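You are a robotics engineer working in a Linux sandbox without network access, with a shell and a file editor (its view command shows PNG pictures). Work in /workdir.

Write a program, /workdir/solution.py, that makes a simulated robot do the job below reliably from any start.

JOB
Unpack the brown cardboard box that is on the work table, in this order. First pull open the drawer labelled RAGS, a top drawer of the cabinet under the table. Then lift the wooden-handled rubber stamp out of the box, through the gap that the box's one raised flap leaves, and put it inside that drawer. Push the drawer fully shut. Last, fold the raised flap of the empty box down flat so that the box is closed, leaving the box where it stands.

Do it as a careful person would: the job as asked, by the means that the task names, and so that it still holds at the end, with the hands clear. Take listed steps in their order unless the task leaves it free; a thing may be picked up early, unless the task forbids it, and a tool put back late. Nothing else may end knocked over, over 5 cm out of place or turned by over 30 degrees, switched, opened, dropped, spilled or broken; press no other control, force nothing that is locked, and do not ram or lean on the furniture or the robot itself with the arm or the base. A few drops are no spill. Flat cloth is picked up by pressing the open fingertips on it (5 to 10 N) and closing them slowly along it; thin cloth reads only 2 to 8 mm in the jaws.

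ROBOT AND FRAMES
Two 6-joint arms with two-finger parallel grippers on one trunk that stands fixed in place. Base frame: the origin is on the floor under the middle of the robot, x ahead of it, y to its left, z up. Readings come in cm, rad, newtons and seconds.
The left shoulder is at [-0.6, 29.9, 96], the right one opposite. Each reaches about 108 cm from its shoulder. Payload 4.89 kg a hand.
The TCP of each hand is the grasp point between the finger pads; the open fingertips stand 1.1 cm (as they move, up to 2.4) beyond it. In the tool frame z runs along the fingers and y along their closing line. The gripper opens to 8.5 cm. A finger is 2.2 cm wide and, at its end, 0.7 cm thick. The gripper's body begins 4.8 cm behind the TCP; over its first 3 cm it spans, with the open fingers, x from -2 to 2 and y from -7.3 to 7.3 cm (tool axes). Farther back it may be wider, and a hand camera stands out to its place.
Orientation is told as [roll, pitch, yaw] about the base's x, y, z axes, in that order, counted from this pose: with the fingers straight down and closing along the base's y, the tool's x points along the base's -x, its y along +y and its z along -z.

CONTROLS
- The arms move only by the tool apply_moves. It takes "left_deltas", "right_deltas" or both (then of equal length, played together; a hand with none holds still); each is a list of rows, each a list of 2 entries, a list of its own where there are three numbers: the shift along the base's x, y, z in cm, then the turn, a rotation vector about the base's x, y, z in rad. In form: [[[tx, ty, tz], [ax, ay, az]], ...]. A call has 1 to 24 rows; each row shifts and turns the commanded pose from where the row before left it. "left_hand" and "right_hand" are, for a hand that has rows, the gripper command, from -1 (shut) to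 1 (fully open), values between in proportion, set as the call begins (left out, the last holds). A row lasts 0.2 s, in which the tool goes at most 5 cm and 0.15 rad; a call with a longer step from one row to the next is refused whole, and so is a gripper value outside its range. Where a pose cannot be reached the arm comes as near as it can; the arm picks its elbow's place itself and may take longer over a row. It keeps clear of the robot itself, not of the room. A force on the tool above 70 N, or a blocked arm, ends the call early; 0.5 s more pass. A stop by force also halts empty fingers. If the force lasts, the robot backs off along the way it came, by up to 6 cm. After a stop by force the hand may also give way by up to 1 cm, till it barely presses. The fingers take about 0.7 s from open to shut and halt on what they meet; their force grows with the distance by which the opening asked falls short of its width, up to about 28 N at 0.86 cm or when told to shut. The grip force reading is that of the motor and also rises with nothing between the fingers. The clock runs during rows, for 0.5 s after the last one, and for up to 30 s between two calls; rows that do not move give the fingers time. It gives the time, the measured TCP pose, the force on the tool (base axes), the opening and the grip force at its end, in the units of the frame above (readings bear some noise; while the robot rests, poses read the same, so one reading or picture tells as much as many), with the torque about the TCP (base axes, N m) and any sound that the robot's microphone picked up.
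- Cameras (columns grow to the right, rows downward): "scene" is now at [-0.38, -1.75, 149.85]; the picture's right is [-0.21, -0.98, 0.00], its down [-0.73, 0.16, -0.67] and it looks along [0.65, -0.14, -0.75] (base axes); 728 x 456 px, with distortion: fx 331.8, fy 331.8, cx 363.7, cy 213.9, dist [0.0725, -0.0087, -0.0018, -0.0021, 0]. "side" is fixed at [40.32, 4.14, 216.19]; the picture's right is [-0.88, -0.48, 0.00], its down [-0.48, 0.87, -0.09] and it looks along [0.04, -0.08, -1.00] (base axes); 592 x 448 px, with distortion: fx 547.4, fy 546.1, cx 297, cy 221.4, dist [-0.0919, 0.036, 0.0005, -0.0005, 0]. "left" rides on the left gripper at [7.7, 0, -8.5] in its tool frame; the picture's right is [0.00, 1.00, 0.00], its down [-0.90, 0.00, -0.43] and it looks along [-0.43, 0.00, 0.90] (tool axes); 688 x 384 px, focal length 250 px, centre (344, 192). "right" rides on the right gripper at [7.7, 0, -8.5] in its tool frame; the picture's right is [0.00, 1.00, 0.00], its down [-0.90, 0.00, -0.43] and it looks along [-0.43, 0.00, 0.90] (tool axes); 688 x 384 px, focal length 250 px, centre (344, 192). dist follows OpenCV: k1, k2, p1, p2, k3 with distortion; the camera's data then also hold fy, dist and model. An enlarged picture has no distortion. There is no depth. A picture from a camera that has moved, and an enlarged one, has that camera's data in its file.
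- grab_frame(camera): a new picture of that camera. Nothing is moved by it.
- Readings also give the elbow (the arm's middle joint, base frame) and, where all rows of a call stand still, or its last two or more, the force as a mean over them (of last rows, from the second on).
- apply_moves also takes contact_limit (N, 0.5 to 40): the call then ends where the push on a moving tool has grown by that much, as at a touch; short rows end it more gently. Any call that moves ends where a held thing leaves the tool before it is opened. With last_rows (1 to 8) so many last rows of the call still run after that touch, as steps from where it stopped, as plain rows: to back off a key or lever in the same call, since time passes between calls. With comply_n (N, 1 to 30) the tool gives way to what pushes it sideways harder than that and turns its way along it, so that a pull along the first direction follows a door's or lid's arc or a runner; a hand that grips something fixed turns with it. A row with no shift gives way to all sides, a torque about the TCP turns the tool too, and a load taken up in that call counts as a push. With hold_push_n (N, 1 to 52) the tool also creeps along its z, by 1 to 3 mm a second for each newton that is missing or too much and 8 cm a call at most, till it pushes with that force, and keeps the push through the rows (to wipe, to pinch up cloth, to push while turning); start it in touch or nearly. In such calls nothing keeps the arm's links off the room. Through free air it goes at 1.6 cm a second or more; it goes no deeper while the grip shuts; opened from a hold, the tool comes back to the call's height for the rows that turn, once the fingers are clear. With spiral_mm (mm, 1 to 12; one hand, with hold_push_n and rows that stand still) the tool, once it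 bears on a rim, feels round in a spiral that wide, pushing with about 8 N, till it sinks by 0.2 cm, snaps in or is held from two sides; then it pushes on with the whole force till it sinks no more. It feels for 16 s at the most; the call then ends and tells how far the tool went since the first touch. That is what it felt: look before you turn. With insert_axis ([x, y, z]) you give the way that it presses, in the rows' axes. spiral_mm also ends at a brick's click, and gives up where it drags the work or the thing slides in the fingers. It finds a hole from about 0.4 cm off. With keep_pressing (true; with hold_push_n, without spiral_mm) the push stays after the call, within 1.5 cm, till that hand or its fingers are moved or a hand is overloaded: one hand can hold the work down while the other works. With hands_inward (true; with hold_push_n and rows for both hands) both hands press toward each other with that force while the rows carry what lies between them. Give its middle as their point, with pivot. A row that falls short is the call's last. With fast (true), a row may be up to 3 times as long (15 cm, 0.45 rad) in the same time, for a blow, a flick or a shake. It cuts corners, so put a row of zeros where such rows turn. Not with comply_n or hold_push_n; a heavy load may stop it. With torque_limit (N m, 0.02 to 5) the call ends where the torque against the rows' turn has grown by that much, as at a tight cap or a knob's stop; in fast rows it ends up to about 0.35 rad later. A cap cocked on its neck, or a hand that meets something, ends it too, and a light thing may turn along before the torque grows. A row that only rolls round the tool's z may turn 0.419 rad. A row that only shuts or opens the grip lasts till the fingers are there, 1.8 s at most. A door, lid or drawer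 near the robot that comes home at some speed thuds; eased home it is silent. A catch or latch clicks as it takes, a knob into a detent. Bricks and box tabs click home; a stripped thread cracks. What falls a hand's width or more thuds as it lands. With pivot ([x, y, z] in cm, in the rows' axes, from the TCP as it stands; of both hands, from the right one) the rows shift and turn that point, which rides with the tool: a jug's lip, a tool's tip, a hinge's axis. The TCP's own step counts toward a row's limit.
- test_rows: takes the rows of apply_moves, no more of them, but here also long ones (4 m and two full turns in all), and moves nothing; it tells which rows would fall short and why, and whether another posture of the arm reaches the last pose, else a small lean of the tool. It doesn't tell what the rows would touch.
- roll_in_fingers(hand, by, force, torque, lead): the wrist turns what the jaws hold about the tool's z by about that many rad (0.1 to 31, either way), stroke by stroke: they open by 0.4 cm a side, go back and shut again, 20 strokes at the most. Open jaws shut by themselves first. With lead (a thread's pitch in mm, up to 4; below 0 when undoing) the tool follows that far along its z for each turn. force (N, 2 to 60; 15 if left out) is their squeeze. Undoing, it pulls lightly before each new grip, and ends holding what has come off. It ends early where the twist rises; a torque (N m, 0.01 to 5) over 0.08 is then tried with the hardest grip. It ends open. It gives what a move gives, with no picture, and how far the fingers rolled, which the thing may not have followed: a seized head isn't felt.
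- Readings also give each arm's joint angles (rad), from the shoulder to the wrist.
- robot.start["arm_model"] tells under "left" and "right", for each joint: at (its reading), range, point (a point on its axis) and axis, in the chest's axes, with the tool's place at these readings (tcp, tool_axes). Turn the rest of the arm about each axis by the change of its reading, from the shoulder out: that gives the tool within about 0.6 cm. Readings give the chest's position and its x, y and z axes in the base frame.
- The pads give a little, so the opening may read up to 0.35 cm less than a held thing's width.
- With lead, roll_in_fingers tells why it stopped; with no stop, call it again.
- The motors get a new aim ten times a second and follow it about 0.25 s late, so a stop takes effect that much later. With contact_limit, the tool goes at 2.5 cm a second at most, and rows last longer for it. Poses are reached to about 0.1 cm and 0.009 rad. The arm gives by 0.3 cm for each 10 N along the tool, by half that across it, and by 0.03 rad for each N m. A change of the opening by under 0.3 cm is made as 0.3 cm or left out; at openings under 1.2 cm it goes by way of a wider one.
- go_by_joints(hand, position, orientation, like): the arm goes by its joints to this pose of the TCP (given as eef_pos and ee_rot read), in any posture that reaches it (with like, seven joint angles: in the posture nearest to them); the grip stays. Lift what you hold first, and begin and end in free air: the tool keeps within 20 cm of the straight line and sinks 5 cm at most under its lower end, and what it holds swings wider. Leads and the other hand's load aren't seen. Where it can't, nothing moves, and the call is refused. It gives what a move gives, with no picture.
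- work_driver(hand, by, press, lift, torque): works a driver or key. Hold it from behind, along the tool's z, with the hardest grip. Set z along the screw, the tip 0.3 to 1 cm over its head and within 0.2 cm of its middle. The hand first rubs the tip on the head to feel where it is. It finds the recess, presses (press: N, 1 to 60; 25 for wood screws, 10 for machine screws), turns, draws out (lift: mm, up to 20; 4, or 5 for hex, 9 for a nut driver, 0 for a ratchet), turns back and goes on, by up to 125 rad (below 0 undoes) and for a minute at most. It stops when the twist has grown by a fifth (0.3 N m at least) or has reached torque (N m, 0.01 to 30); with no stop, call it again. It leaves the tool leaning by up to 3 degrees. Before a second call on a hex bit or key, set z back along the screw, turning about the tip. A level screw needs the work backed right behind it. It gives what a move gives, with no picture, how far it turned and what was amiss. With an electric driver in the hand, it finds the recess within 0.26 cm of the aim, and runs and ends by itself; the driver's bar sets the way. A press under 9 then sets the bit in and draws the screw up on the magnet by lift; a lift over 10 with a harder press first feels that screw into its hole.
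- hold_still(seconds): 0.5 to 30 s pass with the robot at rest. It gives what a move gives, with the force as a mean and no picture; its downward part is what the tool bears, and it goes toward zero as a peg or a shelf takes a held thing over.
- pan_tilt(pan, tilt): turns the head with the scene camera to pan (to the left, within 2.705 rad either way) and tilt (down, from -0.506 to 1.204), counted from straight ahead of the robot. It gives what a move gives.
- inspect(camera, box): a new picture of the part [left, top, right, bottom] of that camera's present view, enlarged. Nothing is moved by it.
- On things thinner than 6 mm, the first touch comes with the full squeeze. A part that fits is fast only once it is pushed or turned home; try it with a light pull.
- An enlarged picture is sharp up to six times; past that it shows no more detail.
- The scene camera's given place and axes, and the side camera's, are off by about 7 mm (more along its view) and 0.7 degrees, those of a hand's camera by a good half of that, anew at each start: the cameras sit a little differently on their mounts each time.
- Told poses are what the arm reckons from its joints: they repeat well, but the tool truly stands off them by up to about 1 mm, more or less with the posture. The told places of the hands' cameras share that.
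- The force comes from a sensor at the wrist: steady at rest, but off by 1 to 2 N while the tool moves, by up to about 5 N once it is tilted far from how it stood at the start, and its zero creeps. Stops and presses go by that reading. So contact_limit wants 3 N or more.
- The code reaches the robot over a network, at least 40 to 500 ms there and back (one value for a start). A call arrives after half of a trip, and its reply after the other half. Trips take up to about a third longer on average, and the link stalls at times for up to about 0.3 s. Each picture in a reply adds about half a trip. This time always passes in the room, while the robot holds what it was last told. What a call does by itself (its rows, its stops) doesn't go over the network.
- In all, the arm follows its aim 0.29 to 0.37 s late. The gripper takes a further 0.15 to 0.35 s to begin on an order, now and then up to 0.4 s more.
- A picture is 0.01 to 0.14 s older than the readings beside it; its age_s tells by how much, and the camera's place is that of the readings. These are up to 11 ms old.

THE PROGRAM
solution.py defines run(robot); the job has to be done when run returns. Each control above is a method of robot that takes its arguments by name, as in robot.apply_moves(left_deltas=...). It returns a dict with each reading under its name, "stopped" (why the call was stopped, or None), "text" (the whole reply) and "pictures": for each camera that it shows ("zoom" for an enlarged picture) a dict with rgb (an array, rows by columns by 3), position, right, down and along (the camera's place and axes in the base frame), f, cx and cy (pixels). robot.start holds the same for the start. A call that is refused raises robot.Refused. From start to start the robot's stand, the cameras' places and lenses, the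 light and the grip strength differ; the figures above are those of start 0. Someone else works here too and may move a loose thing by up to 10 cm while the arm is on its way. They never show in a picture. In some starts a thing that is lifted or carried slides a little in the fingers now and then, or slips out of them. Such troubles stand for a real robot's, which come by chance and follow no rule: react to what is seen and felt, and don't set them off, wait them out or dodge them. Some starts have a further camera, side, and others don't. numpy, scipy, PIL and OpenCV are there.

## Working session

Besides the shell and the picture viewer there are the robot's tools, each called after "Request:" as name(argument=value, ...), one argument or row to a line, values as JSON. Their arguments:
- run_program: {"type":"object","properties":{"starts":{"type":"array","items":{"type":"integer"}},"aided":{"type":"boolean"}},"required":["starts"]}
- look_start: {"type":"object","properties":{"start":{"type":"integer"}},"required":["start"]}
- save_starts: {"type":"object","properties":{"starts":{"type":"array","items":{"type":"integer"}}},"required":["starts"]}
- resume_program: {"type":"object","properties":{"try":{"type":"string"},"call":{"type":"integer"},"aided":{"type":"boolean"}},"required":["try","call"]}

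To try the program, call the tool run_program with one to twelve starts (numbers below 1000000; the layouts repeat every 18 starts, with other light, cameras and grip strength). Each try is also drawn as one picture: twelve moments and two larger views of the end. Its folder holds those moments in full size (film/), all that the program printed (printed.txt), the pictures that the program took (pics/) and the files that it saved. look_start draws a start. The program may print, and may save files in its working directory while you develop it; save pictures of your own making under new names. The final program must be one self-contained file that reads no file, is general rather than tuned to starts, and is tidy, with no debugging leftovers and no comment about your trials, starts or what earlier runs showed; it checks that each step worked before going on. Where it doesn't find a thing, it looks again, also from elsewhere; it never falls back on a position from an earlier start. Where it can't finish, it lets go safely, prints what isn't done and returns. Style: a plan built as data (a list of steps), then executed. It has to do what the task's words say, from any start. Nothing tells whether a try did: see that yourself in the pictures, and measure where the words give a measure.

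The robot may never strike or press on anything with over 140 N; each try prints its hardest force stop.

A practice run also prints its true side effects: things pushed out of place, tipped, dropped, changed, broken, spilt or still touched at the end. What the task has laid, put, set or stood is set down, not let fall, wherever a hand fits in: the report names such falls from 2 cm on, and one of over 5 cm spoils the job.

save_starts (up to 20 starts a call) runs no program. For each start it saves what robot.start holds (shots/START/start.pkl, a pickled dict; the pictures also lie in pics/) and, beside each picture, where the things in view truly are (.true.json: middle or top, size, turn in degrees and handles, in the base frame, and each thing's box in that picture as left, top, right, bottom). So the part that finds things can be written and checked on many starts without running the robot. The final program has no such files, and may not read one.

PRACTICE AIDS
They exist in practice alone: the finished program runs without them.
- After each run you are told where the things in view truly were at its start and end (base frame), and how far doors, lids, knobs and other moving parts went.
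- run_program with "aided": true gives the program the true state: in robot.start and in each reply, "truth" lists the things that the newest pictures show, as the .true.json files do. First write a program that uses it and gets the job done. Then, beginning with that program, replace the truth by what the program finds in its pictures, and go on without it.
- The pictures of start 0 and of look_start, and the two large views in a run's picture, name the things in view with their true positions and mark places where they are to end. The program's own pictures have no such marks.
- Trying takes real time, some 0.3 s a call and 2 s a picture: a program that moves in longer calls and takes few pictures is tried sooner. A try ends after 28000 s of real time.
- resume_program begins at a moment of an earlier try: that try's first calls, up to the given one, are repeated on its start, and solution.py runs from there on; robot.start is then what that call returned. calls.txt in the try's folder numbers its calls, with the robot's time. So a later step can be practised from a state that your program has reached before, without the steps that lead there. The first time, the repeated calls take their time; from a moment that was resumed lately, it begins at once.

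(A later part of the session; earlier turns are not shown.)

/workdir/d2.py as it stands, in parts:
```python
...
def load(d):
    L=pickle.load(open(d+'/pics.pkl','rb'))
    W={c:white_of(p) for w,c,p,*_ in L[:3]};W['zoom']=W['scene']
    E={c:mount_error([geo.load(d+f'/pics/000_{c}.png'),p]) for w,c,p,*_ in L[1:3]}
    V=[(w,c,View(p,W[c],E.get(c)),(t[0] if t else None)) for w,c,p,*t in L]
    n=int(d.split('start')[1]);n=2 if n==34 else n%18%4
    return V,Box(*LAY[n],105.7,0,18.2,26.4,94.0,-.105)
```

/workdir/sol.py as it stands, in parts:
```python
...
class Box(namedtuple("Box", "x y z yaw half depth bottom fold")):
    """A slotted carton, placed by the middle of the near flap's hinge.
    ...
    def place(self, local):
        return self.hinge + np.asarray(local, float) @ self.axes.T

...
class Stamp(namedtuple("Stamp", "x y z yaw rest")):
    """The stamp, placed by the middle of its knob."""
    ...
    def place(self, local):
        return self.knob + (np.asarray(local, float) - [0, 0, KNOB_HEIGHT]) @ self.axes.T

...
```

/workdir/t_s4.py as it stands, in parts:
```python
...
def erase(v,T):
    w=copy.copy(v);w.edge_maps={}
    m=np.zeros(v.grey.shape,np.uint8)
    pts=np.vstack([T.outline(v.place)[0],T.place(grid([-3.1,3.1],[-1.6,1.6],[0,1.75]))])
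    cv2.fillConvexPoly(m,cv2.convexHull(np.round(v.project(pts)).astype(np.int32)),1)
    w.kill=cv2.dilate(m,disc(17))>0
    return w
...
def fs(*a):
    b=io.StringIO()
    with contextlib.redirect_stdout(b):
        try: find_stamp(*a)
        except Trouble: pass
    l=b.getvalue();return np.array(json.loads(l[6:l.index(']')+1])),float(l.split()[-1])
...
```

```bash
cd /workdir; cat > t_s5.py <<'E'
import sol,pickle,sys
from t_s4 import erase,fs
from sol import *
from multiprocessing import Pool
S=pickle.load(open('/tmp/set.pkl','rb'))
S=[s for i,s in enumerate(S) if s[4][4]=='on its end' or s[0]=='under' or i%2==0]
exec(sys.argv[1])
def one(i):
    k,first,V,b,T,d=S[i];box=Box(*b);T=Stamp(*T)
    a=(box.place([box.flap/2+3,0,.5-box.height]),(9,13),1.6 if first else .2,box.gap_corners)
    p,f=fs(V,*a);e=p[:3]-T[:3]
    return k,T.rest[-4:],np.abs(e[:2]).max().round(1),f,fs([erase(v,T) for v in V],*a)[1] if i%2 else 0,e
R=Pool(2).map(one,range(len(S)))
for rest in('ight','side',' end'):
    g=[r for r in R if r[1]==rest and r[2]<.7]
    print(rest,sorted(r[3] for r in g),'err',np.abs([r[5] for r in g]).mean(0).round(2) if g else '','bad',[(r[0],r[3]) for r in R if r[1]==rest and r[2]>=.7])
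print('false',sorted(r[4] for r in R if r[4]))
E
export OMP_NUM_THREADS=1; time python t_s5.py "pass"; python t_s5.py "sol.WOOD=np.array([0,0,.92]),np.array([3.05,1.48,.64]),.15;sol.RUBBER=np.array([0,0,.14]),np.array([2.95,1.4,.14]),0."
```

```text
ight [0.34, 0.45, 0.46, 0.46, 0.47, 0.47] err [0.03 0.09 0.12] bad [('under', 0.55)]
side [0.34, 0.42, 0.46, 0.48, 0.49, 0.5, 0.52, 0.54, 0.56, 0.57, 0.6, 0.6] err [0.12 0.2  0.24] bad [('under', 0.54), ('under', 0.54), ('under', 0.55), ('under', 0.53), ('under', 0.53)]
 end [] err  bad [('gap', 0.36), ('under', 0.52)]
false [0.28, 0.29, 0.3, 0.3, 0.31, 0.31, 0.32, 0.33, 0.35, 0.52, 0.53, 0.54, 0.55]
ight [0.33, 0.48, 0.48, 0.49, 0.5, 0.51] err [0.03 0.11 0.09] bad [('under', 0.55)]
side [0.45, 0.45, 0.5, 0.53, 0.53, 0.53, 0.54, 0.55, 0.56, 0.56, 0.57, 0.59, 0.6, 0.61, 0.61] err [0.08 0.21 0.23] bad [('under', 0.5), ('under', 0.53)]
 end [] err  bad [('gap', 0.35), ('under', 0.52)]
false [0.28, 0.29, 0.3, 0.31, 0.32, 0.34, 0.35, 0.35, 0.37, 0.51, 0.52, 0.53, 0.55]
real	1m20.752s
user	2m25.679s
sys	0m5.196s
```

```bash
cd /workdir; ls; wc -l src/*.py; cat src/a_head.py
```

```text
base.py
build.sh
collect1.py
collect2.py
d2.py
data.py
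dbg.py
exp.py
geo.py
good_013.py
good_017.py
ik.py
lg.sh
lg2.py
mont.py
pics
res.py
runs
shots
show.py
sol.py
solution.py
src
stage1.py
stage2.py
stage3.py
stage4.py
start0
summ.py
t.py
t_b.py
t_b2.py
t_c2.py
t_c3.py
t_cal.py
t_d.py
t_fit.py
t_g.py
t_g2.py
t_geo.py
t_h.py
t_m.py
t_mk.py
t_n.py
t_o.py
t_p.py
t_rect.py
t_s.py
t_s2.py
t_s3.py
t_s4.py
t_s5.py
  230 src/a_head.py
  121 src/b_drawer.py
  154 src/c_box.py
  132 src/d_stamp.py
  148 src/e_grasp.py
  103 src/f_robot.py
  409 src/g_steps.py
   71 src/h_plan.py
 1368 total
"""Unpack the box: open the RAGS drawer, move the stamp into it, shut it, fold the flap down.

Lengths are in cm and angles in rad, in the robot's base frame unless a name says otherwise.
"""
from collections import namedtuple
from functools import partial
from itertools import product

import cv2
import numpy as np
from scipy.ndimage import map_coordinates
from scipy.optimize import minimize
from scipy.spatial.transform import Rotation

LABEL = "RAGS"
UP = np.array([0.0, 0.0, 1.0])
SIDES = {"left": 1, "right": -1}

# The gripper, in its tool frame.
FULL_OPENING = 8.52
TOOL_DOWN = np.diag([-1.0, 1.0, -1.0])
CAMERA_PLACE = np.array([7.7, 0.0, -8.5])
CAMERA_AXES = np.array([[0.0, 1.0, 0.0], [-0.903, 0.0, -0.43], [-0.43, 0.0, 0.903]])
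TIP_NEAR_EDGE = np.array([1.1, 0.0, 0.9])
TIP_FAR_EDGE = np.array([-0.8, 0.0, 0.9])


class Trouble(Exception):
    """A step did not work."""


# ---------------------------------------------------------------- geometry

def unit(v):
    v = np.asarray(v, float)
    return v / np.linalg.norm(v, axis=-1, keepdims=True)


def turn(axis, angle):
    return Rotation.from_rotvec(np.asarray(axis, float) * angle).as_matrix()


def heading(yaw):
    return np.array([np.cos(yaw), np.sin(yaw), 0.0])


def lean_to(yaw, angle):
    """The direction that is that angle off straight down, towards the heading yaw."""
    return np.sin(angle) * heading(yaw) - np.cos(angle) * UP


def swing(z):
    """The shortest turn from straight down to z."""
    axis = np.cross(-UP, z)
    return turn(axis / (np.linalg.norm(axis) + 1e-12), np.arctan2(np.linalg.norm(axis), -z[2]))


def tool_axes(z, twist):
    """The tool's axes as columns: fingers along z, twisted from having the camera towards the robot."""
    return swing(z) @ turn(UP, twist) @ TOOL_DOWN


def twist_of(axes):
    level = swing(axes[:, 2]).T @ axes @ TOOL_DOWN
    return np.arctan2(level[1, 0], level[0, 0])


def line(a, b, count):
    return np.linspace(np.asarray(a, float), np.asarray(b, float), count)


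def grid(*ranges):
    return np.stack(np.meshgrid(*ranges, indexing="ij"), -1).reshape(-1, len(ranges))


def span(half, step):
    count = int(round(half / step))
    return np.arange(-count, count + 1) * step


def best_of(options):
    """Of pairs of a score and a thing, the thing that scores highest."""
    return max(options, key=lambda option: option[0])[1]


def climb(score, start, steps, rounds=2):
    """The parameters near start with the highest score, and that score."""
    best, steps = np.asarray(start, float), np.asarray(steps, float)
    size = len(best)
    for scale in 0.5 ** np.arange(rounds):
        simplex = np.vstack([np.zeros(size), np.eye(size) * scale])
        found = minimize(lambda d: -score(best + d * steps), simplex[0], method="Nelder-Mead",
                         options={"initial_simplex": simplex, "xatol": 0.03, "fatol": np.inf,
                                  "maxfev": 120 * size, "adaptive": True})
        best = best + found.x * steps
    return best, -found.fun


# ---------------------------------------------------------------- pictures

def blur(image, sigma):
    return cv2.GaussianBlur(np.asarray(image, np.float32), (0, 0), sigma)


def disc(size):
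    return cv2.getStructuringElement(cv2.MORPH_ELLIPSE, (int(size) | 1, int(size) | 1))


def blobs(mask):
    """The mask's connected parts as arrays of (column, row), the largest first."""
    count, labels, stats, _ = cv2.connectedComponentsWithStats(mask.astype(np.uint8))
    order = 1 + np.argsort(-stats[1:count, cv2.CC_STAT_AREA])
    return [np.argwhere(labels == k)[:, ::-1] for k in order[:40]]


def white_of(picture):
    """The colour that this camera gives to the room's bright grey surfaces."""
    pixels = picture["rgb"][::3, ::3].reshape(-1, 3).astype(float)
    level = pixels.sum(1)
    return np.median(pixels[level >= np.percentile(level, 65)], axis=0)


def mount_error(pictures):
    """Where a hand's camera sits off its told place (its own axes), as far as its open fingertips tell."""
    first = pictures[0]
    red = blur(np.max([p["rgb"][..., 0] for p in pictures], axis=0), 0.8)
    near, far = (CAMERA_AXES @ (edge - CAMERA_PLACE) for edge in (TIP_NEAR_EDGE, TIP_FAR_EDGE))
    top, left = int(first["cy"] + 0.03 * first["f"]), int(first["cx"] - 0.52 * first["f"])
    zone = red[top:int(top + 0.44 * first["f"]), left:int(left + 1.04 * first["f"])]
    dark = zone < np.percentile(zone, [10, 60]).mean()
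    tips = blobs(cv2.morphologyEx(dark.astype(np.uint8), cv2.MORPH_OPEN, np.ones((5, 5), np.uint8)))[:2]
    if len(tips) < 2:
        return np.zeros(3)
    one, other = sorted(tips, key=lambda tip: tip[:, 0].mean())
    inner = np.array([one[:, 0].max() + 0.5, other[:, 0].min() - 0.5]) + left
    row = (one[:, 1].min() + other[:, 1].min()) / 2 - 0.5 + top
    depth = first["f"] * FULL_OPENING / max(inner[1] - inner[0], 1.0)
    error = np.array([(first["cx"] - inner.mean()) * depth / first["f"],
                      near[1] - (row - first["cy"]) * (depth + near[2] - far[2]) / first["f"],
                      far[2] - depth])
    return error if np.linalg.norm(error) < 2.2 else np.zeros(3)


class View:
    """An undistorted, colour-balanced picture together with its camera."""

    def __init__(self, picture, white, error=None):
        self.axes = np.array([picture["right"], picture["down"], picture["along"]], float)
        self.place = np.asarray(picture["position"], float)
        self.f = float(picture["f"])
        self.centre = np.array([picture["cx"], picture["cy"]], float)
        rgb = np.ascontiguousarray(picture["rgb"])
        if picture.get("dist") is not None:
            told = np.array([[self.f, 0, self.centre[0]], [0, picture.get("fy", self.f), self.centre[1]], [0, 0, 1]])
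            ideal = np.array([[self.f, 0, self.centre[0]], [0, self.f, self.centre[1]], [0, 0, 1]])
            rgb = cv2.undistort(rgb, told, np.asarray(picture["dist"], float), None, ideal)
        self.rgb = (rgb / white).astype(np.float32)
        self.grey = self.rgb.mean(2)
        self.limits = np.array(self.grey.shape[::-1]) - 3.0
        self.edge_maps = {}
        if error is not None:
            self.place = self.place + error @ self.axes
            tip = CAMERA_AXES @ (TIP_NEAR_EDGE + [0, 0, 1.3] - CAMERA_PLACE) - error
            self.limits[1] = min(self.limits[1], self.centre[1] + self.f * tip[1] / tip[2] - 2)

    def project(self, points):
        local = (np.asarray(points) - self.place) @ self.axes.T
        return self.centre + self.f * local[..., :2] / np.maximum(local[..., 2:], 0.5)

    def rays(self, pixels):
        flat = (np.asarray(pixels, float) - self.centre) / self.f
        return unit(np.concatenate([flat, np.ones_like(flat[..., :1])], -1) @ self.axes)

    def at_height(self, pixels, z):
        rays = self.rays(pixels)
        return self.place + rays * (z - self.place[2]) / rays[..., 2:]

    def pixels_per_cm(self, point):
        return self.f / np.linalg.norm(point - self.place)

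    def sample(self, image, points):
        pixels = self.project(points)
        return map_coordinates(image, [pixels[..., 1], pixels[..., 0]], order=1)

    def darkness(self, width):
        """1 on dark things up to width pixels across, else 0."""
        grey = blur(self.grey, width / 12)
        around = cv2.morphologyEx(grey, cv2.MORPH_CLOSE, np.ones((int(width) | 1,) * 2, np.uint8))
        return np.clip((0.76 - grey / np.maximum(around, 0.2)) / 0.15, 0, 1)

    def cardboard(self):
        """1 on brown, -1 on other colours, 0 where it is too dark to tell."""
        red, green, blue = cv2.split(blur(self.rgb, 0.7))
        brown = np.clip(((red - blue) / (red + blue + 0.02) - 0.13) / 0.04, -1, 1)
        brown[green - blue < 0.25 * (red - blue)] = -1
        return brown * np.where(brown > 0, 1, np.clip((self.grey - 0.3) / 0.15, 0, 1))

    def edges(self, sigma):
        """Each pixel's edge as a complex number: strength up to 1, twice the normal's angle."""
        if sigma not in self.edge_maps:
            level = np.log(blur(self.rgb, 0.8) + 0.06)
            slope = cv2.Sobel(level, cv2.CV_32F, 1, 0) / 8 + 1j * cv2.Sobel(level, cv2.CV_32F, 0, 1) / 8
            edge = (slope ** 2).mean(2) / ((np.abs(slope) ** 2).mean(2) + 0.03 ** 2)
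            self.edge_maps[sigma] = blur(edge.real, sigma) + 1j * blur(edge.imag, sigma)
        return self.edge_maps[sigma]

    def edge_along(self, points, tangents):
        """What edges gives for clear edges that run through these points along these tangents."""
        step = self.project(points + 0.05 * tangents) - self.project(points)
        normal = step[..., 1] - 1j * step[..., 0]
        return (normal / (np.abs(normal) + 1e-9)) ** 2

    def edge_match(self, points, tangents, sigma):
        return (self.sample(self.edges(sigma), points) * np.conj(self.edge_along(points, tangents))).real

    def cover(self, evidence, solids):
        """The sum of evidence (a map at half size) under these convex solids."""
        mask = np.zeros(evidence.shape, np.uint8)
        for corners in solids:
            outline = np.clip((self.project(corners) - 0.5) / 2, -2000, 2000)
            cv2.fillConvexPoly(mask, cv2.convexHull(np.round(outline * 16).astype(np.int32)), 255, cv2.LINE_AA, 4)
        return float(np.vdot(mask.astype(np.float32), evidence)) / 255


def crossing(views, pixels):
    """The point nearest to the rays through one pixel of each view."""
    across = [np.eye(3) - np.outer(ray, ray) for ray in map(View.rays, views, pixels)]
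    return np.linalg.solve(sum(across), sum(a @ view.place for a, view in zip(across, views)))
```

```bash
cd /workdir; cat src/d_stamp.py; diff src/d_stamp.py /tmp/src_025/d_stamp.py | head -150
```

```text
# ---------------------------------------------------------------- the stamp

# An office stamp, in its own axes: from the middle of its rubber face, z along its handle.
BLOCK = np.array([6.2, 3.2, 1.75])
WOOD = np.array([0, 0, 1.05]), np.array([3.1, 1.6, 0.7]), 0.25
RUBBER = np.array([0, 0, 0.17]), np.array([2.9, 1.4, 0.17]), 0.0
KNOB_HEIGHT, KNOB_RADIUS = 6.15, 1.58
NECK = np.array([[1.9, 0.72], [3.4, 0.68], [5.4, 1.4]])

# For sliding it on its side: where its friction acts, and points on the face, shoulder, end, neck and knob.
FRICTION_MIDDLE, FRICTION_RADIUS = 2.4, 2.6
FLANKS = [([2.1, 0.7, 0], [0, 0, 1]), ([2.1, 0.7, 1.75], [0, 0, -1]), ([3.1, 0.7, 0.9], [-1, 0, 0]),
          ([1.1, 0, 4.2], [-0.92, 0, 0.39]), ([1.58, 0.1, 6.15], [-1, 0, 0])]

# The ways it can rest: its turn, and how high its knob then is.
RESTS = {"upright": (np.eye(3), KNOB_HEIGHT),
         "on its side": (turn([1, 0, 0], np.pi / 2), KNOB_RADIUS),
         "on its end": (turn([0, 1, 0], np.radians(107)), KNOB_RADIUS)}


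class Stamp(namedtuple("Stamp", "x y z yaw rest")):
    """The stamp, placed by the middle of its knob."""

    @property
    def knob(self):
        return np.array(self[:3])

    @property
    def axes(self):
        return turn(UP, self.yaw) @ RESTS[self.rest][0]

    @property
    def ground(self):
        return self.z - RESTS[self.rest][1]

    @property
    def block_tops(self):
        """Places on the upper face of the block, when the stamp is lying."""
        if self.rest == "on its end":
            return self.place([[-BLOCK[0] / 2, 0, BLOCK[2] / 2]])
        return self.place([[aside, BLOCK[1] / 2, BLOCK[2] / 2] for aside in (-2.2, 2.2, -1.3, 1.3, -2.8, 2.8)])

    @property
    def flanks(self):
        """Points where it can be pushed when it lies on its side, each with the way into it."""
        return [(self.place(np.multiply(point, [s, 1, 1])), self.axes @ np.multiply(way, [s, 1, 1]))
                for point, way in FLANKS for s in (-1, 1)]

    def pushed(self, point, shift):
        """The lying stamp after this point of it is shifted: it swings towards trailing behind the point."""
        lever = (point - self.place([0, 0, FRICTION_MIDDLE])) * [1, 1, 0]
        before = np.arctan2(np.cross(shift, lever)[2], shift @ lever)
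        decay = np.linalg.norm(shift) * np.linalg.norm(lever) / (FRICTION_RADIUS ** 2 + lever @ lever)
        angle = 2 * np.arctan(np.tan(before / 2) * np.exp(-decay)) - before
        return Stamp(*(point + shift + turn(UP, angle) @ (self.knob - point)), self.yaw + angle, self.rest)

    def place(self, local):
        return self.knob + (np.asarray(local, float) - [0, 0, KNOB_HEIGHT]) @ self.axes.T

    def outline(self, eye):
        """The points and tangents of the edges that show from the eye."""
        knob = np.array([0, 0, KNOB_HEIGHT])
        eye = knob + (eye - self.knob) @ self.axes
        sight = unit(knob - eye)
        across = unit(np.cross(UP, sight))
        pairs = [[[0, 0, z] + s * r * across for z, r in NECK[k:k + 2]] for s, k in product((-1, 1), range(2))]
        for k, s, t in product(range(3), (-1, 1), (-1, 1)):
            signs, way = np.roll([0, s, t], k), np.eye(3)[k]
            for middle, half, bevel in (WOOD, RUBBER):
                facing = (signs * (eye - middle) > half).sum()
                if facing == 1 or (facing == 2 and not bevel):
                    out = unit(np.cross(way, middle + signs * half - eye))
                    edge = middle + signs * (half - bevel) + bevel * np.sign(out @ signs) * out
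                    pairs.append([edge + e * (half - 0.3).clip(0) * way for e in (-1, 1)])
        counts = [int(np.linalg.norm(np.cross(b - a, sight)) / 0.4) for a, b in pairs]
        angles = np.linspace(0, 2 * np.pi, 32, endpoint=False)[:, None]
        spokes = np.cos(angles) * across + np.sin(angles) * np.cross(sight, across)
        spokes = spokes[spokes[:, 2] > -0.45]
        points = np.vstack([knob + KNOB_RADIUS * spokes, *(line(a, b, n) for (a, b), n in zip(pairs, counts))])
        tangents = np.vstack([np.cross(sight, spokes), np.repeat([b - a for a, b in pairs], counts, axis=0)])

        back = unit(eye - points) + 1e-9
        by_knob = (np.linalg.norm(np.cross(back, knob - points), axis=1) < KNOB_RADIUS - 0.1) & ((knob - points) @ sight < 0)
        middle, half, bevel = WOOD
        enters, leaves = np.sort([(middle + e * (half - 0.7 * bevel) - points) / back for e in (-1, 1)], axis=0)
        shown = ~by_knob & (leaves.min(1) < enters.max(1).clip(0))
        return self.place(points[shown]), unit(tangents[shown]) @ self.axes.T


def stamp_scorer(views, window, sigma):
    """Scores a stamp, at many shifts, by the edges that the views show through the window (None: all round)."""
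    maps = []
    for view in views:
        shown = np.full(view.grey.shape, window is None, np.float32)
        if window is not None:
            cv2.fillConvexPoly(shown, cv2.convexHull(np.round(view.project(window)).astype(np.int32)), 1)
        shown[int(view.limits[1]):] = 0
        edges = view.edges(0.5) * shown
        maps.append(blur(np.dstack([edges.real, edges.imag, shown]), sigma))

    def score(stamp, shifts):
        total, count = 0.0, 40.0
        for view, image in zip(views, maps):
            points, tangents = stamp.outline(view.place)
            wanted = view.edge_along(points, tangents)
            pixels = view.project((points + shifts[:, None]).astype(np.float32)).astype(np.float32)
            found = cv2.remap(image, pixels, None, cv2.INTER_LINEAR)
            total = total + found[..., 0] @ wanted.real + found[..., 1] @ wanted.imag
            count = count + found[..., 2].sum(1)
        best = np.argmax(total / count)
        return Stamp(*(stamp.knob + shifts[best]), *stamp[3:]), (total / count)[best]
    return score


def find_stamp(views, middle, reach, slack, window=None):
    """The stamp that matches best on the ground within reach (x, y) and slack (z) of the middle, and its match."""
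    def ranked(score, stamps, shifts):
        return sorted((score(stamp, shifts) for stamp in stamps), key=lambda fit: -fit[1])

    def sharpened(stamp):
        shifts = grid(span(0.6, 0.1), span(0.6, 0.1), span(min(slack, 0.8), 0.2))
        return ranked(fine, [stamp._replace(yaw=stamp.yaw + more) for more in span(0.16, 0.04)], shifts)[0]

    coarse, fine = stamp_scorer(views, window, 2.5), stamp_scorer(views, window, 1.0)
    stamps = [Stamp(*(middle + height * UP), yaw, rest) for rest, (_, height) in RESTS.items()
              for yaw in np.arange(0, np.pi if rest == "upright" else 2 * np.pi, np.pi / 12)]
    guesses = ranked(coarse, stamps, grid(span(reach[0], 0.5), span(reach[1], 0.5), span(slack - 0.4, 1.0)))
    stamp, fit = max((sharpened(stamp) for stamp, _ in guesses[:8]), key=lambda fit: fit[1])
    print("stamp", np.round(stamp[:4], 2).tolist(), stamp.rest, round(fit, 2))
    return stamp, fit


5,6c5
< WOOD = np.array([0, 0, 1.05]), np.array([3.1, 1.6, 0.7]), 0.25
< RUBBER = np.array([0, 0, 0.17]), np.array([2.9, 1.4, 0.17]), 0.0
---
> BLOCK_WITHIN_BEVELS = np.array([6.1, 2.7, 1.3])
10,14d8
< # For sliding it on its side: where its friction acts, and points on the face, shoulder, end, neck and knob.
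< FRICTION_MIDDLE, FRICTION_RADIUS = 2.4, 2.6
< FLANKS = [([2.1, 0.7, 0], [0, 0, 1]), ([2.1, 0.7, 1.75], [0, 0, -1]), ([3.1, 0.7, 0.9], [-1, 0, 0]),
<           ([1.1, 0, 4.2], [-0.92, 0, 0.39]), ([1.58, 0.1, 6.15], [-1, 0, 0])]
< 
41,55c35
<         return self.place([[aside, BLOCK[1] / 2, BLOCK[2] / 2] for aside in (-2.2, 2.2, -1.3, 1.3, -2.8, 2.8)])
< 
<     @property
<     def flanks(self):
<         """Points where it can be pushed when it lies on its side, each with the way into it."""
<         return [(self.place(np.multiply(point, [s, 1, 1])), self.axes @ np.multiply(way, [s, 1, 1]))
<                 for point, way in FLANKS for s in (-1, 1)]
< 
<     def pushed(self, point, shift):
<         """The lying stamp after this point of it is shifted: it swings towards trailing behind the point."""
<         lever = (point - self.place([0, 0, FRICTION_MIDDLE])) * [1, 1, 0]
<         before = np.arctan2(np.cross(shift, lever)[2], shift @ lever)
<         decay = np.linalg.norm(shift) * np.linalg.norm(lever) / (FRICTION_RADIUS ** 2 + lever @ lever)
<         angle = 2 * np.arctan(np.tan(before / 2) * np.exp(-decay)) - before
<         return Stamp(*(point + shift + turn(UP, angle) @ (self.knob - point)), self.yaw + angle, self.rest)
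---
>         return self.place([[aside, BLOCK[1] / 2, BLOCK[2] / 2] for aside in (-2, 2, 0)])
62,75c42,43
<         knob = np.array([0, 0, KNOB_HEIGHT])
<         eye = knob + (eye - self.knob) @ self.axes
<         sight = unit(knob - eye)
<         across = unit(np.cross(UP, sight))
<         pairs = [[[0, 0, z] + s * r * across for z, r in NECK[k:k + 2]] for s, k in product((-1, 1), range(2))]
<         for k, s, t in product(range(3), (-1, 1), (-1, 1)):
<             signs, way = np.roll([0, s, t], k), np.eye(3)[k]
<             for middle, half, bevel in (WOOD, RUBBER):
<                 facing = (signs * (eye - middle) > half).sum()
<                 if facing == 1 or (facing == 2 and not bevel):
<                     out = unit(np.cross(way, middle + signs * half - eye))
<                     edge = middle + signs * (half - bevel) + bevel * np.sign(out @ signs) * out
<                     pairs.append([edge + e * (half - 0.3).clip(0) * way for e in (-1, 1)])
<         counts = [int(np.linalg.norm(np.cross(b - a, sight)) / 0.4) for a, b in pairs]
---
>         axis, sight = self.axes[:, 2], unit(self.knob - eye)
>         across = unit(np.cross(axis, sight))
78,87c46,62
<         spokes = spokes[spokes[:, 2] > -0.45]
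<         points = np.vstack([knob + KNOB_RADIUS * spokes, *(line(a, b, n) for (a, b), n in zip(pairs, counts))])
<         tangents = np.vstack([np.cross(sight, spokes), np.repeat([b - a for a, b in pairs], counts, axis=0)])
< 
<         back = unit(eye - points) + 1e-9
<         by_knob = (np.linalg.norm(np.cross(back, knob - points), axis=1) < KNOB_RADIUS - 0.1) & ((knob - points) @ sight < 0)
<         middle, half, bevel = WOOD
<         enters, leaves = np.sort([(middle + e * (half - 0.7 * bevel) - points) / back for e in (-1, 1)], axis=0)
<         shown = ~by_knob & (leaves.min(1) < enters.max(1).clip(0))
<         return self.place(points[shown]), unit(tangents[shown]) @ self.axes.T
---
>         spokes = spokes[spokes @ axis > -0.45]
>         knob = (self.knob + KNOB_RADIUS * spokes, np.cross(sight, spokes))
> 
>         pairs = []
>         for s, k in product((-1, 1), range(len(NECK) - 1)):
>             pairs.append([self.place([0, 0, z]) + s * r * across for z, r in NECK[k:k + 2]])
>         middle, half = self.place([0, 0, BLOCK[2] / 2]), BLOCK_WITHIN_BEVELS / 2
>         local_eye = (eye - middle) @ self.axes
>         for k, s, t in product(range(3), (-1, 1), (-1, 1)):
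>             signs = np.roll([0, s, t], k)
>             if (signs * local_eye > half).any():
>                 pairs.append([middle + self.axes @ ((signs + e * np.eye(3)[k]) * half) for e in (-0.9, 0.9)])
>         counts = [int(np.linalg.norm(b - a) / 0.5) + 1 for a, b in pairs]
>         points = np.vstack([line(a, b, n) for (a, b), n in zip(pairs, counts)])
>         along = np.repeat([unit(b - a) for a, b in pairs], counts, axis=0)
>         shown = np.linalg.norm(np.cross(unit(points - eye), self.knob - eye), axis=1) > KNOB_RADIUS + 0.05
>         return np.vstack([knob[0], points[shown]]), np.vstack([knob[1], along[shown]])
```

```bash
cd /workdir; cat src/e_grasp.py src/f_robot.py
```

```text
# ---------------------------------------------------------------- where the hand fits

# Half the hand's width along its closing line: a row for each opening, a column for each
# distance behind the grasp point. Farther back stand its body and its camera.
OPENINGS = [0.0, 3.2, 4.7, 6.5]
DEPTHS = [1.0, 3.0, 4.0, 5.0, 6.0, 7.0, 8.5]
HALF_WIDTHS = np.array([[1.6, 3.5, 4.3, 5.1, 5.9, 6.0, 6.0],
                        [3.1, 4.8, 5.2, 5.6, 6.1, 6.5, 6.5],
                        [3.8, 5.5, 5.7, 6.0, 6.25, 6.5, 6.6],
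                        [4.6, 6.2, 6.4, 6.5, 6.55, 6.65, 6.7]])
BODY_CORNERS = [(9.3, 1.4), (3.0, 3.0), (-3.0, 3.0), (-5.5, 1.8)]
TIP_HALF = (1.1, 0.7)
SHOULDER = np.array([-0.6, 29.9, 96.0])
WRIST_BEHIND, WRIST_RADIUS, WRIST_REACH = 24.2, 4.2, 88.5

# Twists of the hand: closing towards the robot, and closing along the gap's diagonal.
SQUARE, DIAGONAL = np.pi / 2, np.radians(124)
STAND_OFF = 3.5
AMPLE_ROOM = 0.3

Pose = namedtuple("Pose", "place axes opening room")


def tip_reach(opening):
    """How far the fingertips stand beyond the grasp point."""
    return np.interp(opening, OPENINGS, [2.4, 2.35, 2.15, 1.8])


def hand_points(places, turns, opening):
    """For each pose of the tool, points along the edges of what the hand sweeps as it comes in along its fingers."""
    widths = [np.interp(opening, OPENINGS, column) for column in HALF_WIDTHS.T]
    depths = np.arange(-tip_reach(opening), DEPTHS[-1] + STAND_OFF, 0.45)
    outer = np.interp(depths, [depths[0], *DEPTHS], [opening / 2 + 0.7, *widths])
    parts = [np.column_stack([np.full_like(depths, x), outer, -depths]) for x in (-1.2, 1.2)]
    parts += [line([x, 1.5 + opening / 4, -3.5], [x, 2.5, -8.3], 10) for x in (-1.85, 1.85)]
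    parts += [line([x, y, -8.3], [x, y, -19], 16) for x, y in BODY_CORNERS]
    half = np.vstack(parts)
    return places[:, None] + np.vstack([half, half * [1, -1, 1]]) @ np.swapaxes(turns, 1, 2)


def room_in_box(box, side, places, turns, opening):
    """For each pose of the tool in the box, the least room that the box and the arm's reach leave."""
    x, y, z = np.moveaxis(box.local(hand_points(places, turns, opening)), -1, 0)
    lid = np.inf
    for inside, level in ((box.gap_depth - x, 0.6), (box.gap_half - np.abs(y), -0.1)):
        off = np.maximum(z - level, -1.2 - z)
        lid = np.minimum(lid, np.where(off > 0, np.maximum(off, inside), inside))
    flap_top = box.flap * np.cos(box.fold)
    front = np.where(z < 0, x, x * np.cos(box.fold) - z * np.sin(box.fold)) - 0.1
    front = np.maximum(front, z - flap_top - 0.25)
    wrists = places - WRIST_BEHIND * turns[:, :, 2]
    return np.min([lid.min(1), front.min(1), z.min(1) + box.height - 0.5,
                   wrists[:, 2] - WRIST_RADIUS - box.z - flap_top,
                   WRIST_REACH - np.linalg.norm(wrists - SHOULDER * [1, side, 1], axis=1)], axis=0)


def tool_turns(yaw, twists):
    """Many ways to lean the hand at these twists, and how far each leans."""
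    steps = np.outer([-1, 1], np.radians([0, 2, 4, 7, 10, 14, 19, 25, 32]))
    leans = [(yaw + np.arctan2(y, x), np.hypot(x, y)) for x, y in grid(*[np.unique(steps)] * 2) if np.hypot(x, y) < 0.6]
    swings = np.array([swing(lean_to(*lean)) for lean in leans])
    turns = swings[:, None] @ np.array([tool_axes(-UP, yaw + twist) for twist in twists])
    return turns.reshape(-1, 3, 3), np.repeat([angle for _, angle in leans], len(twists))


def best_pose(box, side, places, turns, opening, costs):
    """Of these poses, the one that best joins room for the hand and low cost. Gives its merit too."""
    room = room_in_box(box, side, places, turns, opening)
    merits = 6 * np.minimum(room, AMPLE_ROOM) - costs
    best = merits.argmax()
    return merits[best], Pose(places[best], turns[best], opening, room[best])


def holds(stamp, turns):
    """The ways to hold the stamp, the firmest first: the tool's places, the turns that suit, the opening."""
    across, closing, fingers = np.moveaxis(turns, 2, 0)
    handle = stamp.axes[:, 2]
    along = np.abs(closing @ handle)

    def by_knob(back, aside, off_centre, least_opening):
        places = stamp.knob - back * fingers + aside * across + off_centre * closing
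        return places, along < 0.6, least_opening + 2 * abs(off_centre)

    def by_block(top, skew):
        opening = (BLOCK[2] + 2 * TIP_HALF[0] * np.sin(skew)) / np.cos(skew) + 1.4
        tips = top - np.outer(0.4 + BLOCK[2] / 2 * np.abs(closing[:, 2]), UP) + 0.5 * fingers
        by_neck = tips + (opening + TIP_HALF[1]) / 2 * closing * np.sign(closing @ handle)[:, None]
        clear = np.linalg.norm(np.cross(by_neck - stamp.knob, handle), axis=1) > 2.05
        return tips - tip_reach(opening) * fingers, clear & (along > np.cos(skew)), opening

    if stamp.rest == "upright":
        return [by_knob(0.2, 0, 0, 4.7), by_knob(0.9, 0, 0, 4.2), *(by_knob(1.5, a, 0, 3.9) for a in (0, -0.7, 0.7))]
    return [*(by_block(top, skew) for skew in (0.2, 0.35, 0.5) for top in stamp.block_tops),
            *(by_knob(1.7, aside, off, 3.9) for off in sorted(span(1.2, 0.4), key=abs) for aside in (0, -0.7, 0.7))]


def best_grip(stamp, box, side):
    """The grip that best joins a firm hold, an easy pose and room for the hand."""
    twists = DIAGONAL + np.radians(np.arange(-72, 37, 6))
    turns, leans = tool_turns(box.yaw, -side * twists)
    costs = 2 * leans + 0.3 * np.resize(np.abs(twists - DIAGONAL), len(leans))
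    per_rank = 0.4 if stamp.rest == "upright" else 0.01
    return best_of(best_pose(box, side, places[suits], turns[suits], opening, costs[suits] + per_rank * rank)
                   for rank, (places, suits, opening) in enumerate(holds(stamp, turns)) if suits.any())


def awkwardness(stamp, box):
    """How far the lying stamp is from where the hand can take it by its block or knob; up to 1 is good."""
    block, knob = (stamp.place([[0, 0, BLOCK[2] / 2], [0, 0, KNOB_HEIGHT]]) - box.gap_middle) @ box.axes
    slant = np.arccos(min(abs(stamp.axes[:, 2] @ box.axes[:, 0]), 1))
    return min(np.linalg.norm([block[0] / 2.2, block[1] / 3.2, (slant - 0.55) / 0.35]),
               np.linalg.norm([knob[0] / 1.8, knob[1] / 1.2, (np.pi / 2 - slant) / 0.5]) + 0.3)


def best_push(stamp, box, side):
    """The first and last pose of shut fingertips that slide the lying stamp to where it is less awkward, or None."""
    def beside(point, inward, twists, cost):
        turns, leans = tool_turns(box.yaw, twists)
        x, y, z = np.moveaxis(inward @ turns, 1, 0)
        off = np.abs(x) * TIP_HALF[0] + np.abs(y) * TIP_HALF[1] + np.maximum(-z, 0) + 0.3
        places = point - np.outer(off, inward) - tip_reach(0) * turns[:, :, 2]
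        return best_pose(box, side, places, turns, 0, leans + cost)

    options = []
    for point, inward in stamp.flanks:
        merit, first = beside(point, inward, np.radians([-115, -90, -65, 65, 90, 115]), 0)
        strokes = []
        for slant, length in product(span(0.7, 0.35), (1.5, 2.5, 3.5, 5, 7)):
            shift = length * turn(UP, slant) @ inward
            after = stamp.pushed(point, shift)
            if abs(after.yaw - stamp.yaw - slant) < 0.8 and awkwardness(after, box) < awkwardness(stamp, box) - 0.2:
                strokes.append((awkwardness(after, box), shift))
        for cost, shift in sorted(strokes, key=lambda stroke: stroke[0])[:4]:
            more, last = beside(point + shift + 0.3 * inward, inward, [twist_of(first.axes) - box.yaw], cost)
            if min(first.room, last.room) > -0.3:
                options.append((merit + more, (first, last)))
    return best_of(options) if options else None


def gap_shift(stamp, grip, axes, box):
    """How far off the gap's middle the tool has to rise, turned to axes, for the held stamp to pass."""
    corners = np.vstack([stamp.place(grid(*np.outer(BLOCK[:2], [-0.5, 0.5]), [0, BLOCK[2]])),
                         stamp.knob + KNOB_RADIUS * unit(grid(*[[-1, -0.3, 0.3, 1]] * 3))])
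    spread = ((corners - grip.place) @ grip.axes @ axes.T @ box.axes)[:, :2]
    room = np.array([box.gap_depth / 2, box.gap_half]) - 1.1
    return box.axes[:, :2] @ np.clip(0, -room - spread.min(0), room - spread.max(0))


# ---------------------------------------------------------------- the robot

class Body:
    """The robot, its newest readings and what is known of its cameras."""

    def __init__(self, robot):
        self.robot = robot
        self.readings = robot.start
        self.whites = {}
        self.errors = {}

    def call(self, control, **arguments):
        self.readings = getattr(self.robot, control)(**arguments)
        return self.readings["stopped"]

    def picture(self, camera):
        return self.robot.grab_frame(camera=camera)["pictures"][camera]

    def first_views(self):
        """Views from the head and both open hands, which also give the cameras' colour casts and mounts."""
        pictures = {camera: self.picture(camera) for camera in ("scene", *SIDES)}
        for camera, picture in pictures.items():
            self.whites[camera] = white_of(picture)
            if camera in SIDES:
                self.errors[camera] = mount_error([self.robot.start["pictures"].get(camera, picture), picture])
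        return [self.view(camera, picture) for camera, picture in pictures.items()]

    def view(self, camera, picture=None):
        return View(picture or self.picture(camera), self.whites[camera], self.errors.get(camera))

    def zoom(self, window):
        return View(self.robot.inspect(camera="scene", box=window)["pictures"]["zoom"], self.whites["scene"])


class Arm:
    def __init__(self, body, hand):
        self.body, self.hand, self.side = body, hand, SIDES[hand]
        self.asked = FULL_OPENING

    @property
    def place(self):
        return np.array(self.body.readings[self.hand + "_eef_pos"], float)

    @property
    def axes(self):
        return Rotation.from_euler("xyz", self.body.readings[self.hand + "_ee_rot"]).as_matrix() @ TOOL_DOWN

    @property
    def opening(self):
        return self.body.readings[self.hand + "_opening"]

    @property
    def holding(self):
        """Whether something keeps the fingers wider apart than they were told to be."""
        return self.opening > self.asked + 0.6

    def view(self):
        return self.body.view(self.hand)

    def rows(self, places, axes=None, step=2.5, count=None):
        """Rows through these places that turn the tool evenly to axes, never by way of a half twist."""
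        corners = np.vstack([self.place, places])
        along = np.concatenate([[0], np.cumsum(np.linalg.norm(np.diff(corners, axis=0), axis=1) + 1e-6)])
        first, last = self.axes, self.axes if axes is None else axes
        twists = twist_of(first), twist_of(last)
        angle = abs(twists[1] - twists[0]) + np.arccos(np.clip(first[:, 2] @ last[:, 2], -1, 1))
        shares = np.linspace(0, 1, (count or int(max(along[-1] / step, angle / 0.12)) + 1) + 1)
        path = np.column_stack([np.interp(shares * along[-1], along, c) for c in corners.T])
        turns = [tool_axes(unit((1 - s) * first[:, 2] + s * last[:, 2]), np.interp(s, [0, 1], twists)) for s in shares]
        return [[shift.tolist(), Rotation.from_matrix(b @ a.T).as_rotvec().tolist()]
                for shift, a, b in zip(np.diff(path, axis=0), turns, turns[1:])]

    def order(self, rows, opening):
        """This arm's arguments for apply_moves."""
        if opening is None:
            return {self.hand + "_deltas": rows}
        self.asked = float(min(opening, FULL_OPENING))
        return {self.hand + "_deltas": rows, self.hand + "_hand": 2 * self.asked / FULL_OPENING - 1}

    def play(self, rows, opening=None, **options):
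        """Run the rows; gives the reason if they were stopped."""
        for first in range(0, len(rows), 24):
            stopped = self.body.call("apply_moves", **self.order(rows[first:first + 24], opening), **options)
            if stopped:
                return stopped
        return None

    def move(self, places, axes=None, step=2.5, **options):
        """Go through free air; a stop on the way, or falling short, is trouble."""
        stopped = self.play(self.rows(places, axes, step), **options)
        if stopped:
            raise Trouble(stopped)
        if np.linalg.norm(self.place - np.atleast_2d(places)[-1]) > 1.5:
            raise Trouble(f"the {self.hand} arm fell short of its aim")

    def feel(self, places, limit, step=0.25, axes=None):
        """Creep on till something is touched; tells whether it was."""
        return bool(self.play(self.rows(places, axes, step), contact_limit=limit))

    def grip(self, opening, **options):
        self.play([[[0.0] * 3, [0.0] * 3]] * 7, opening, **options)
```

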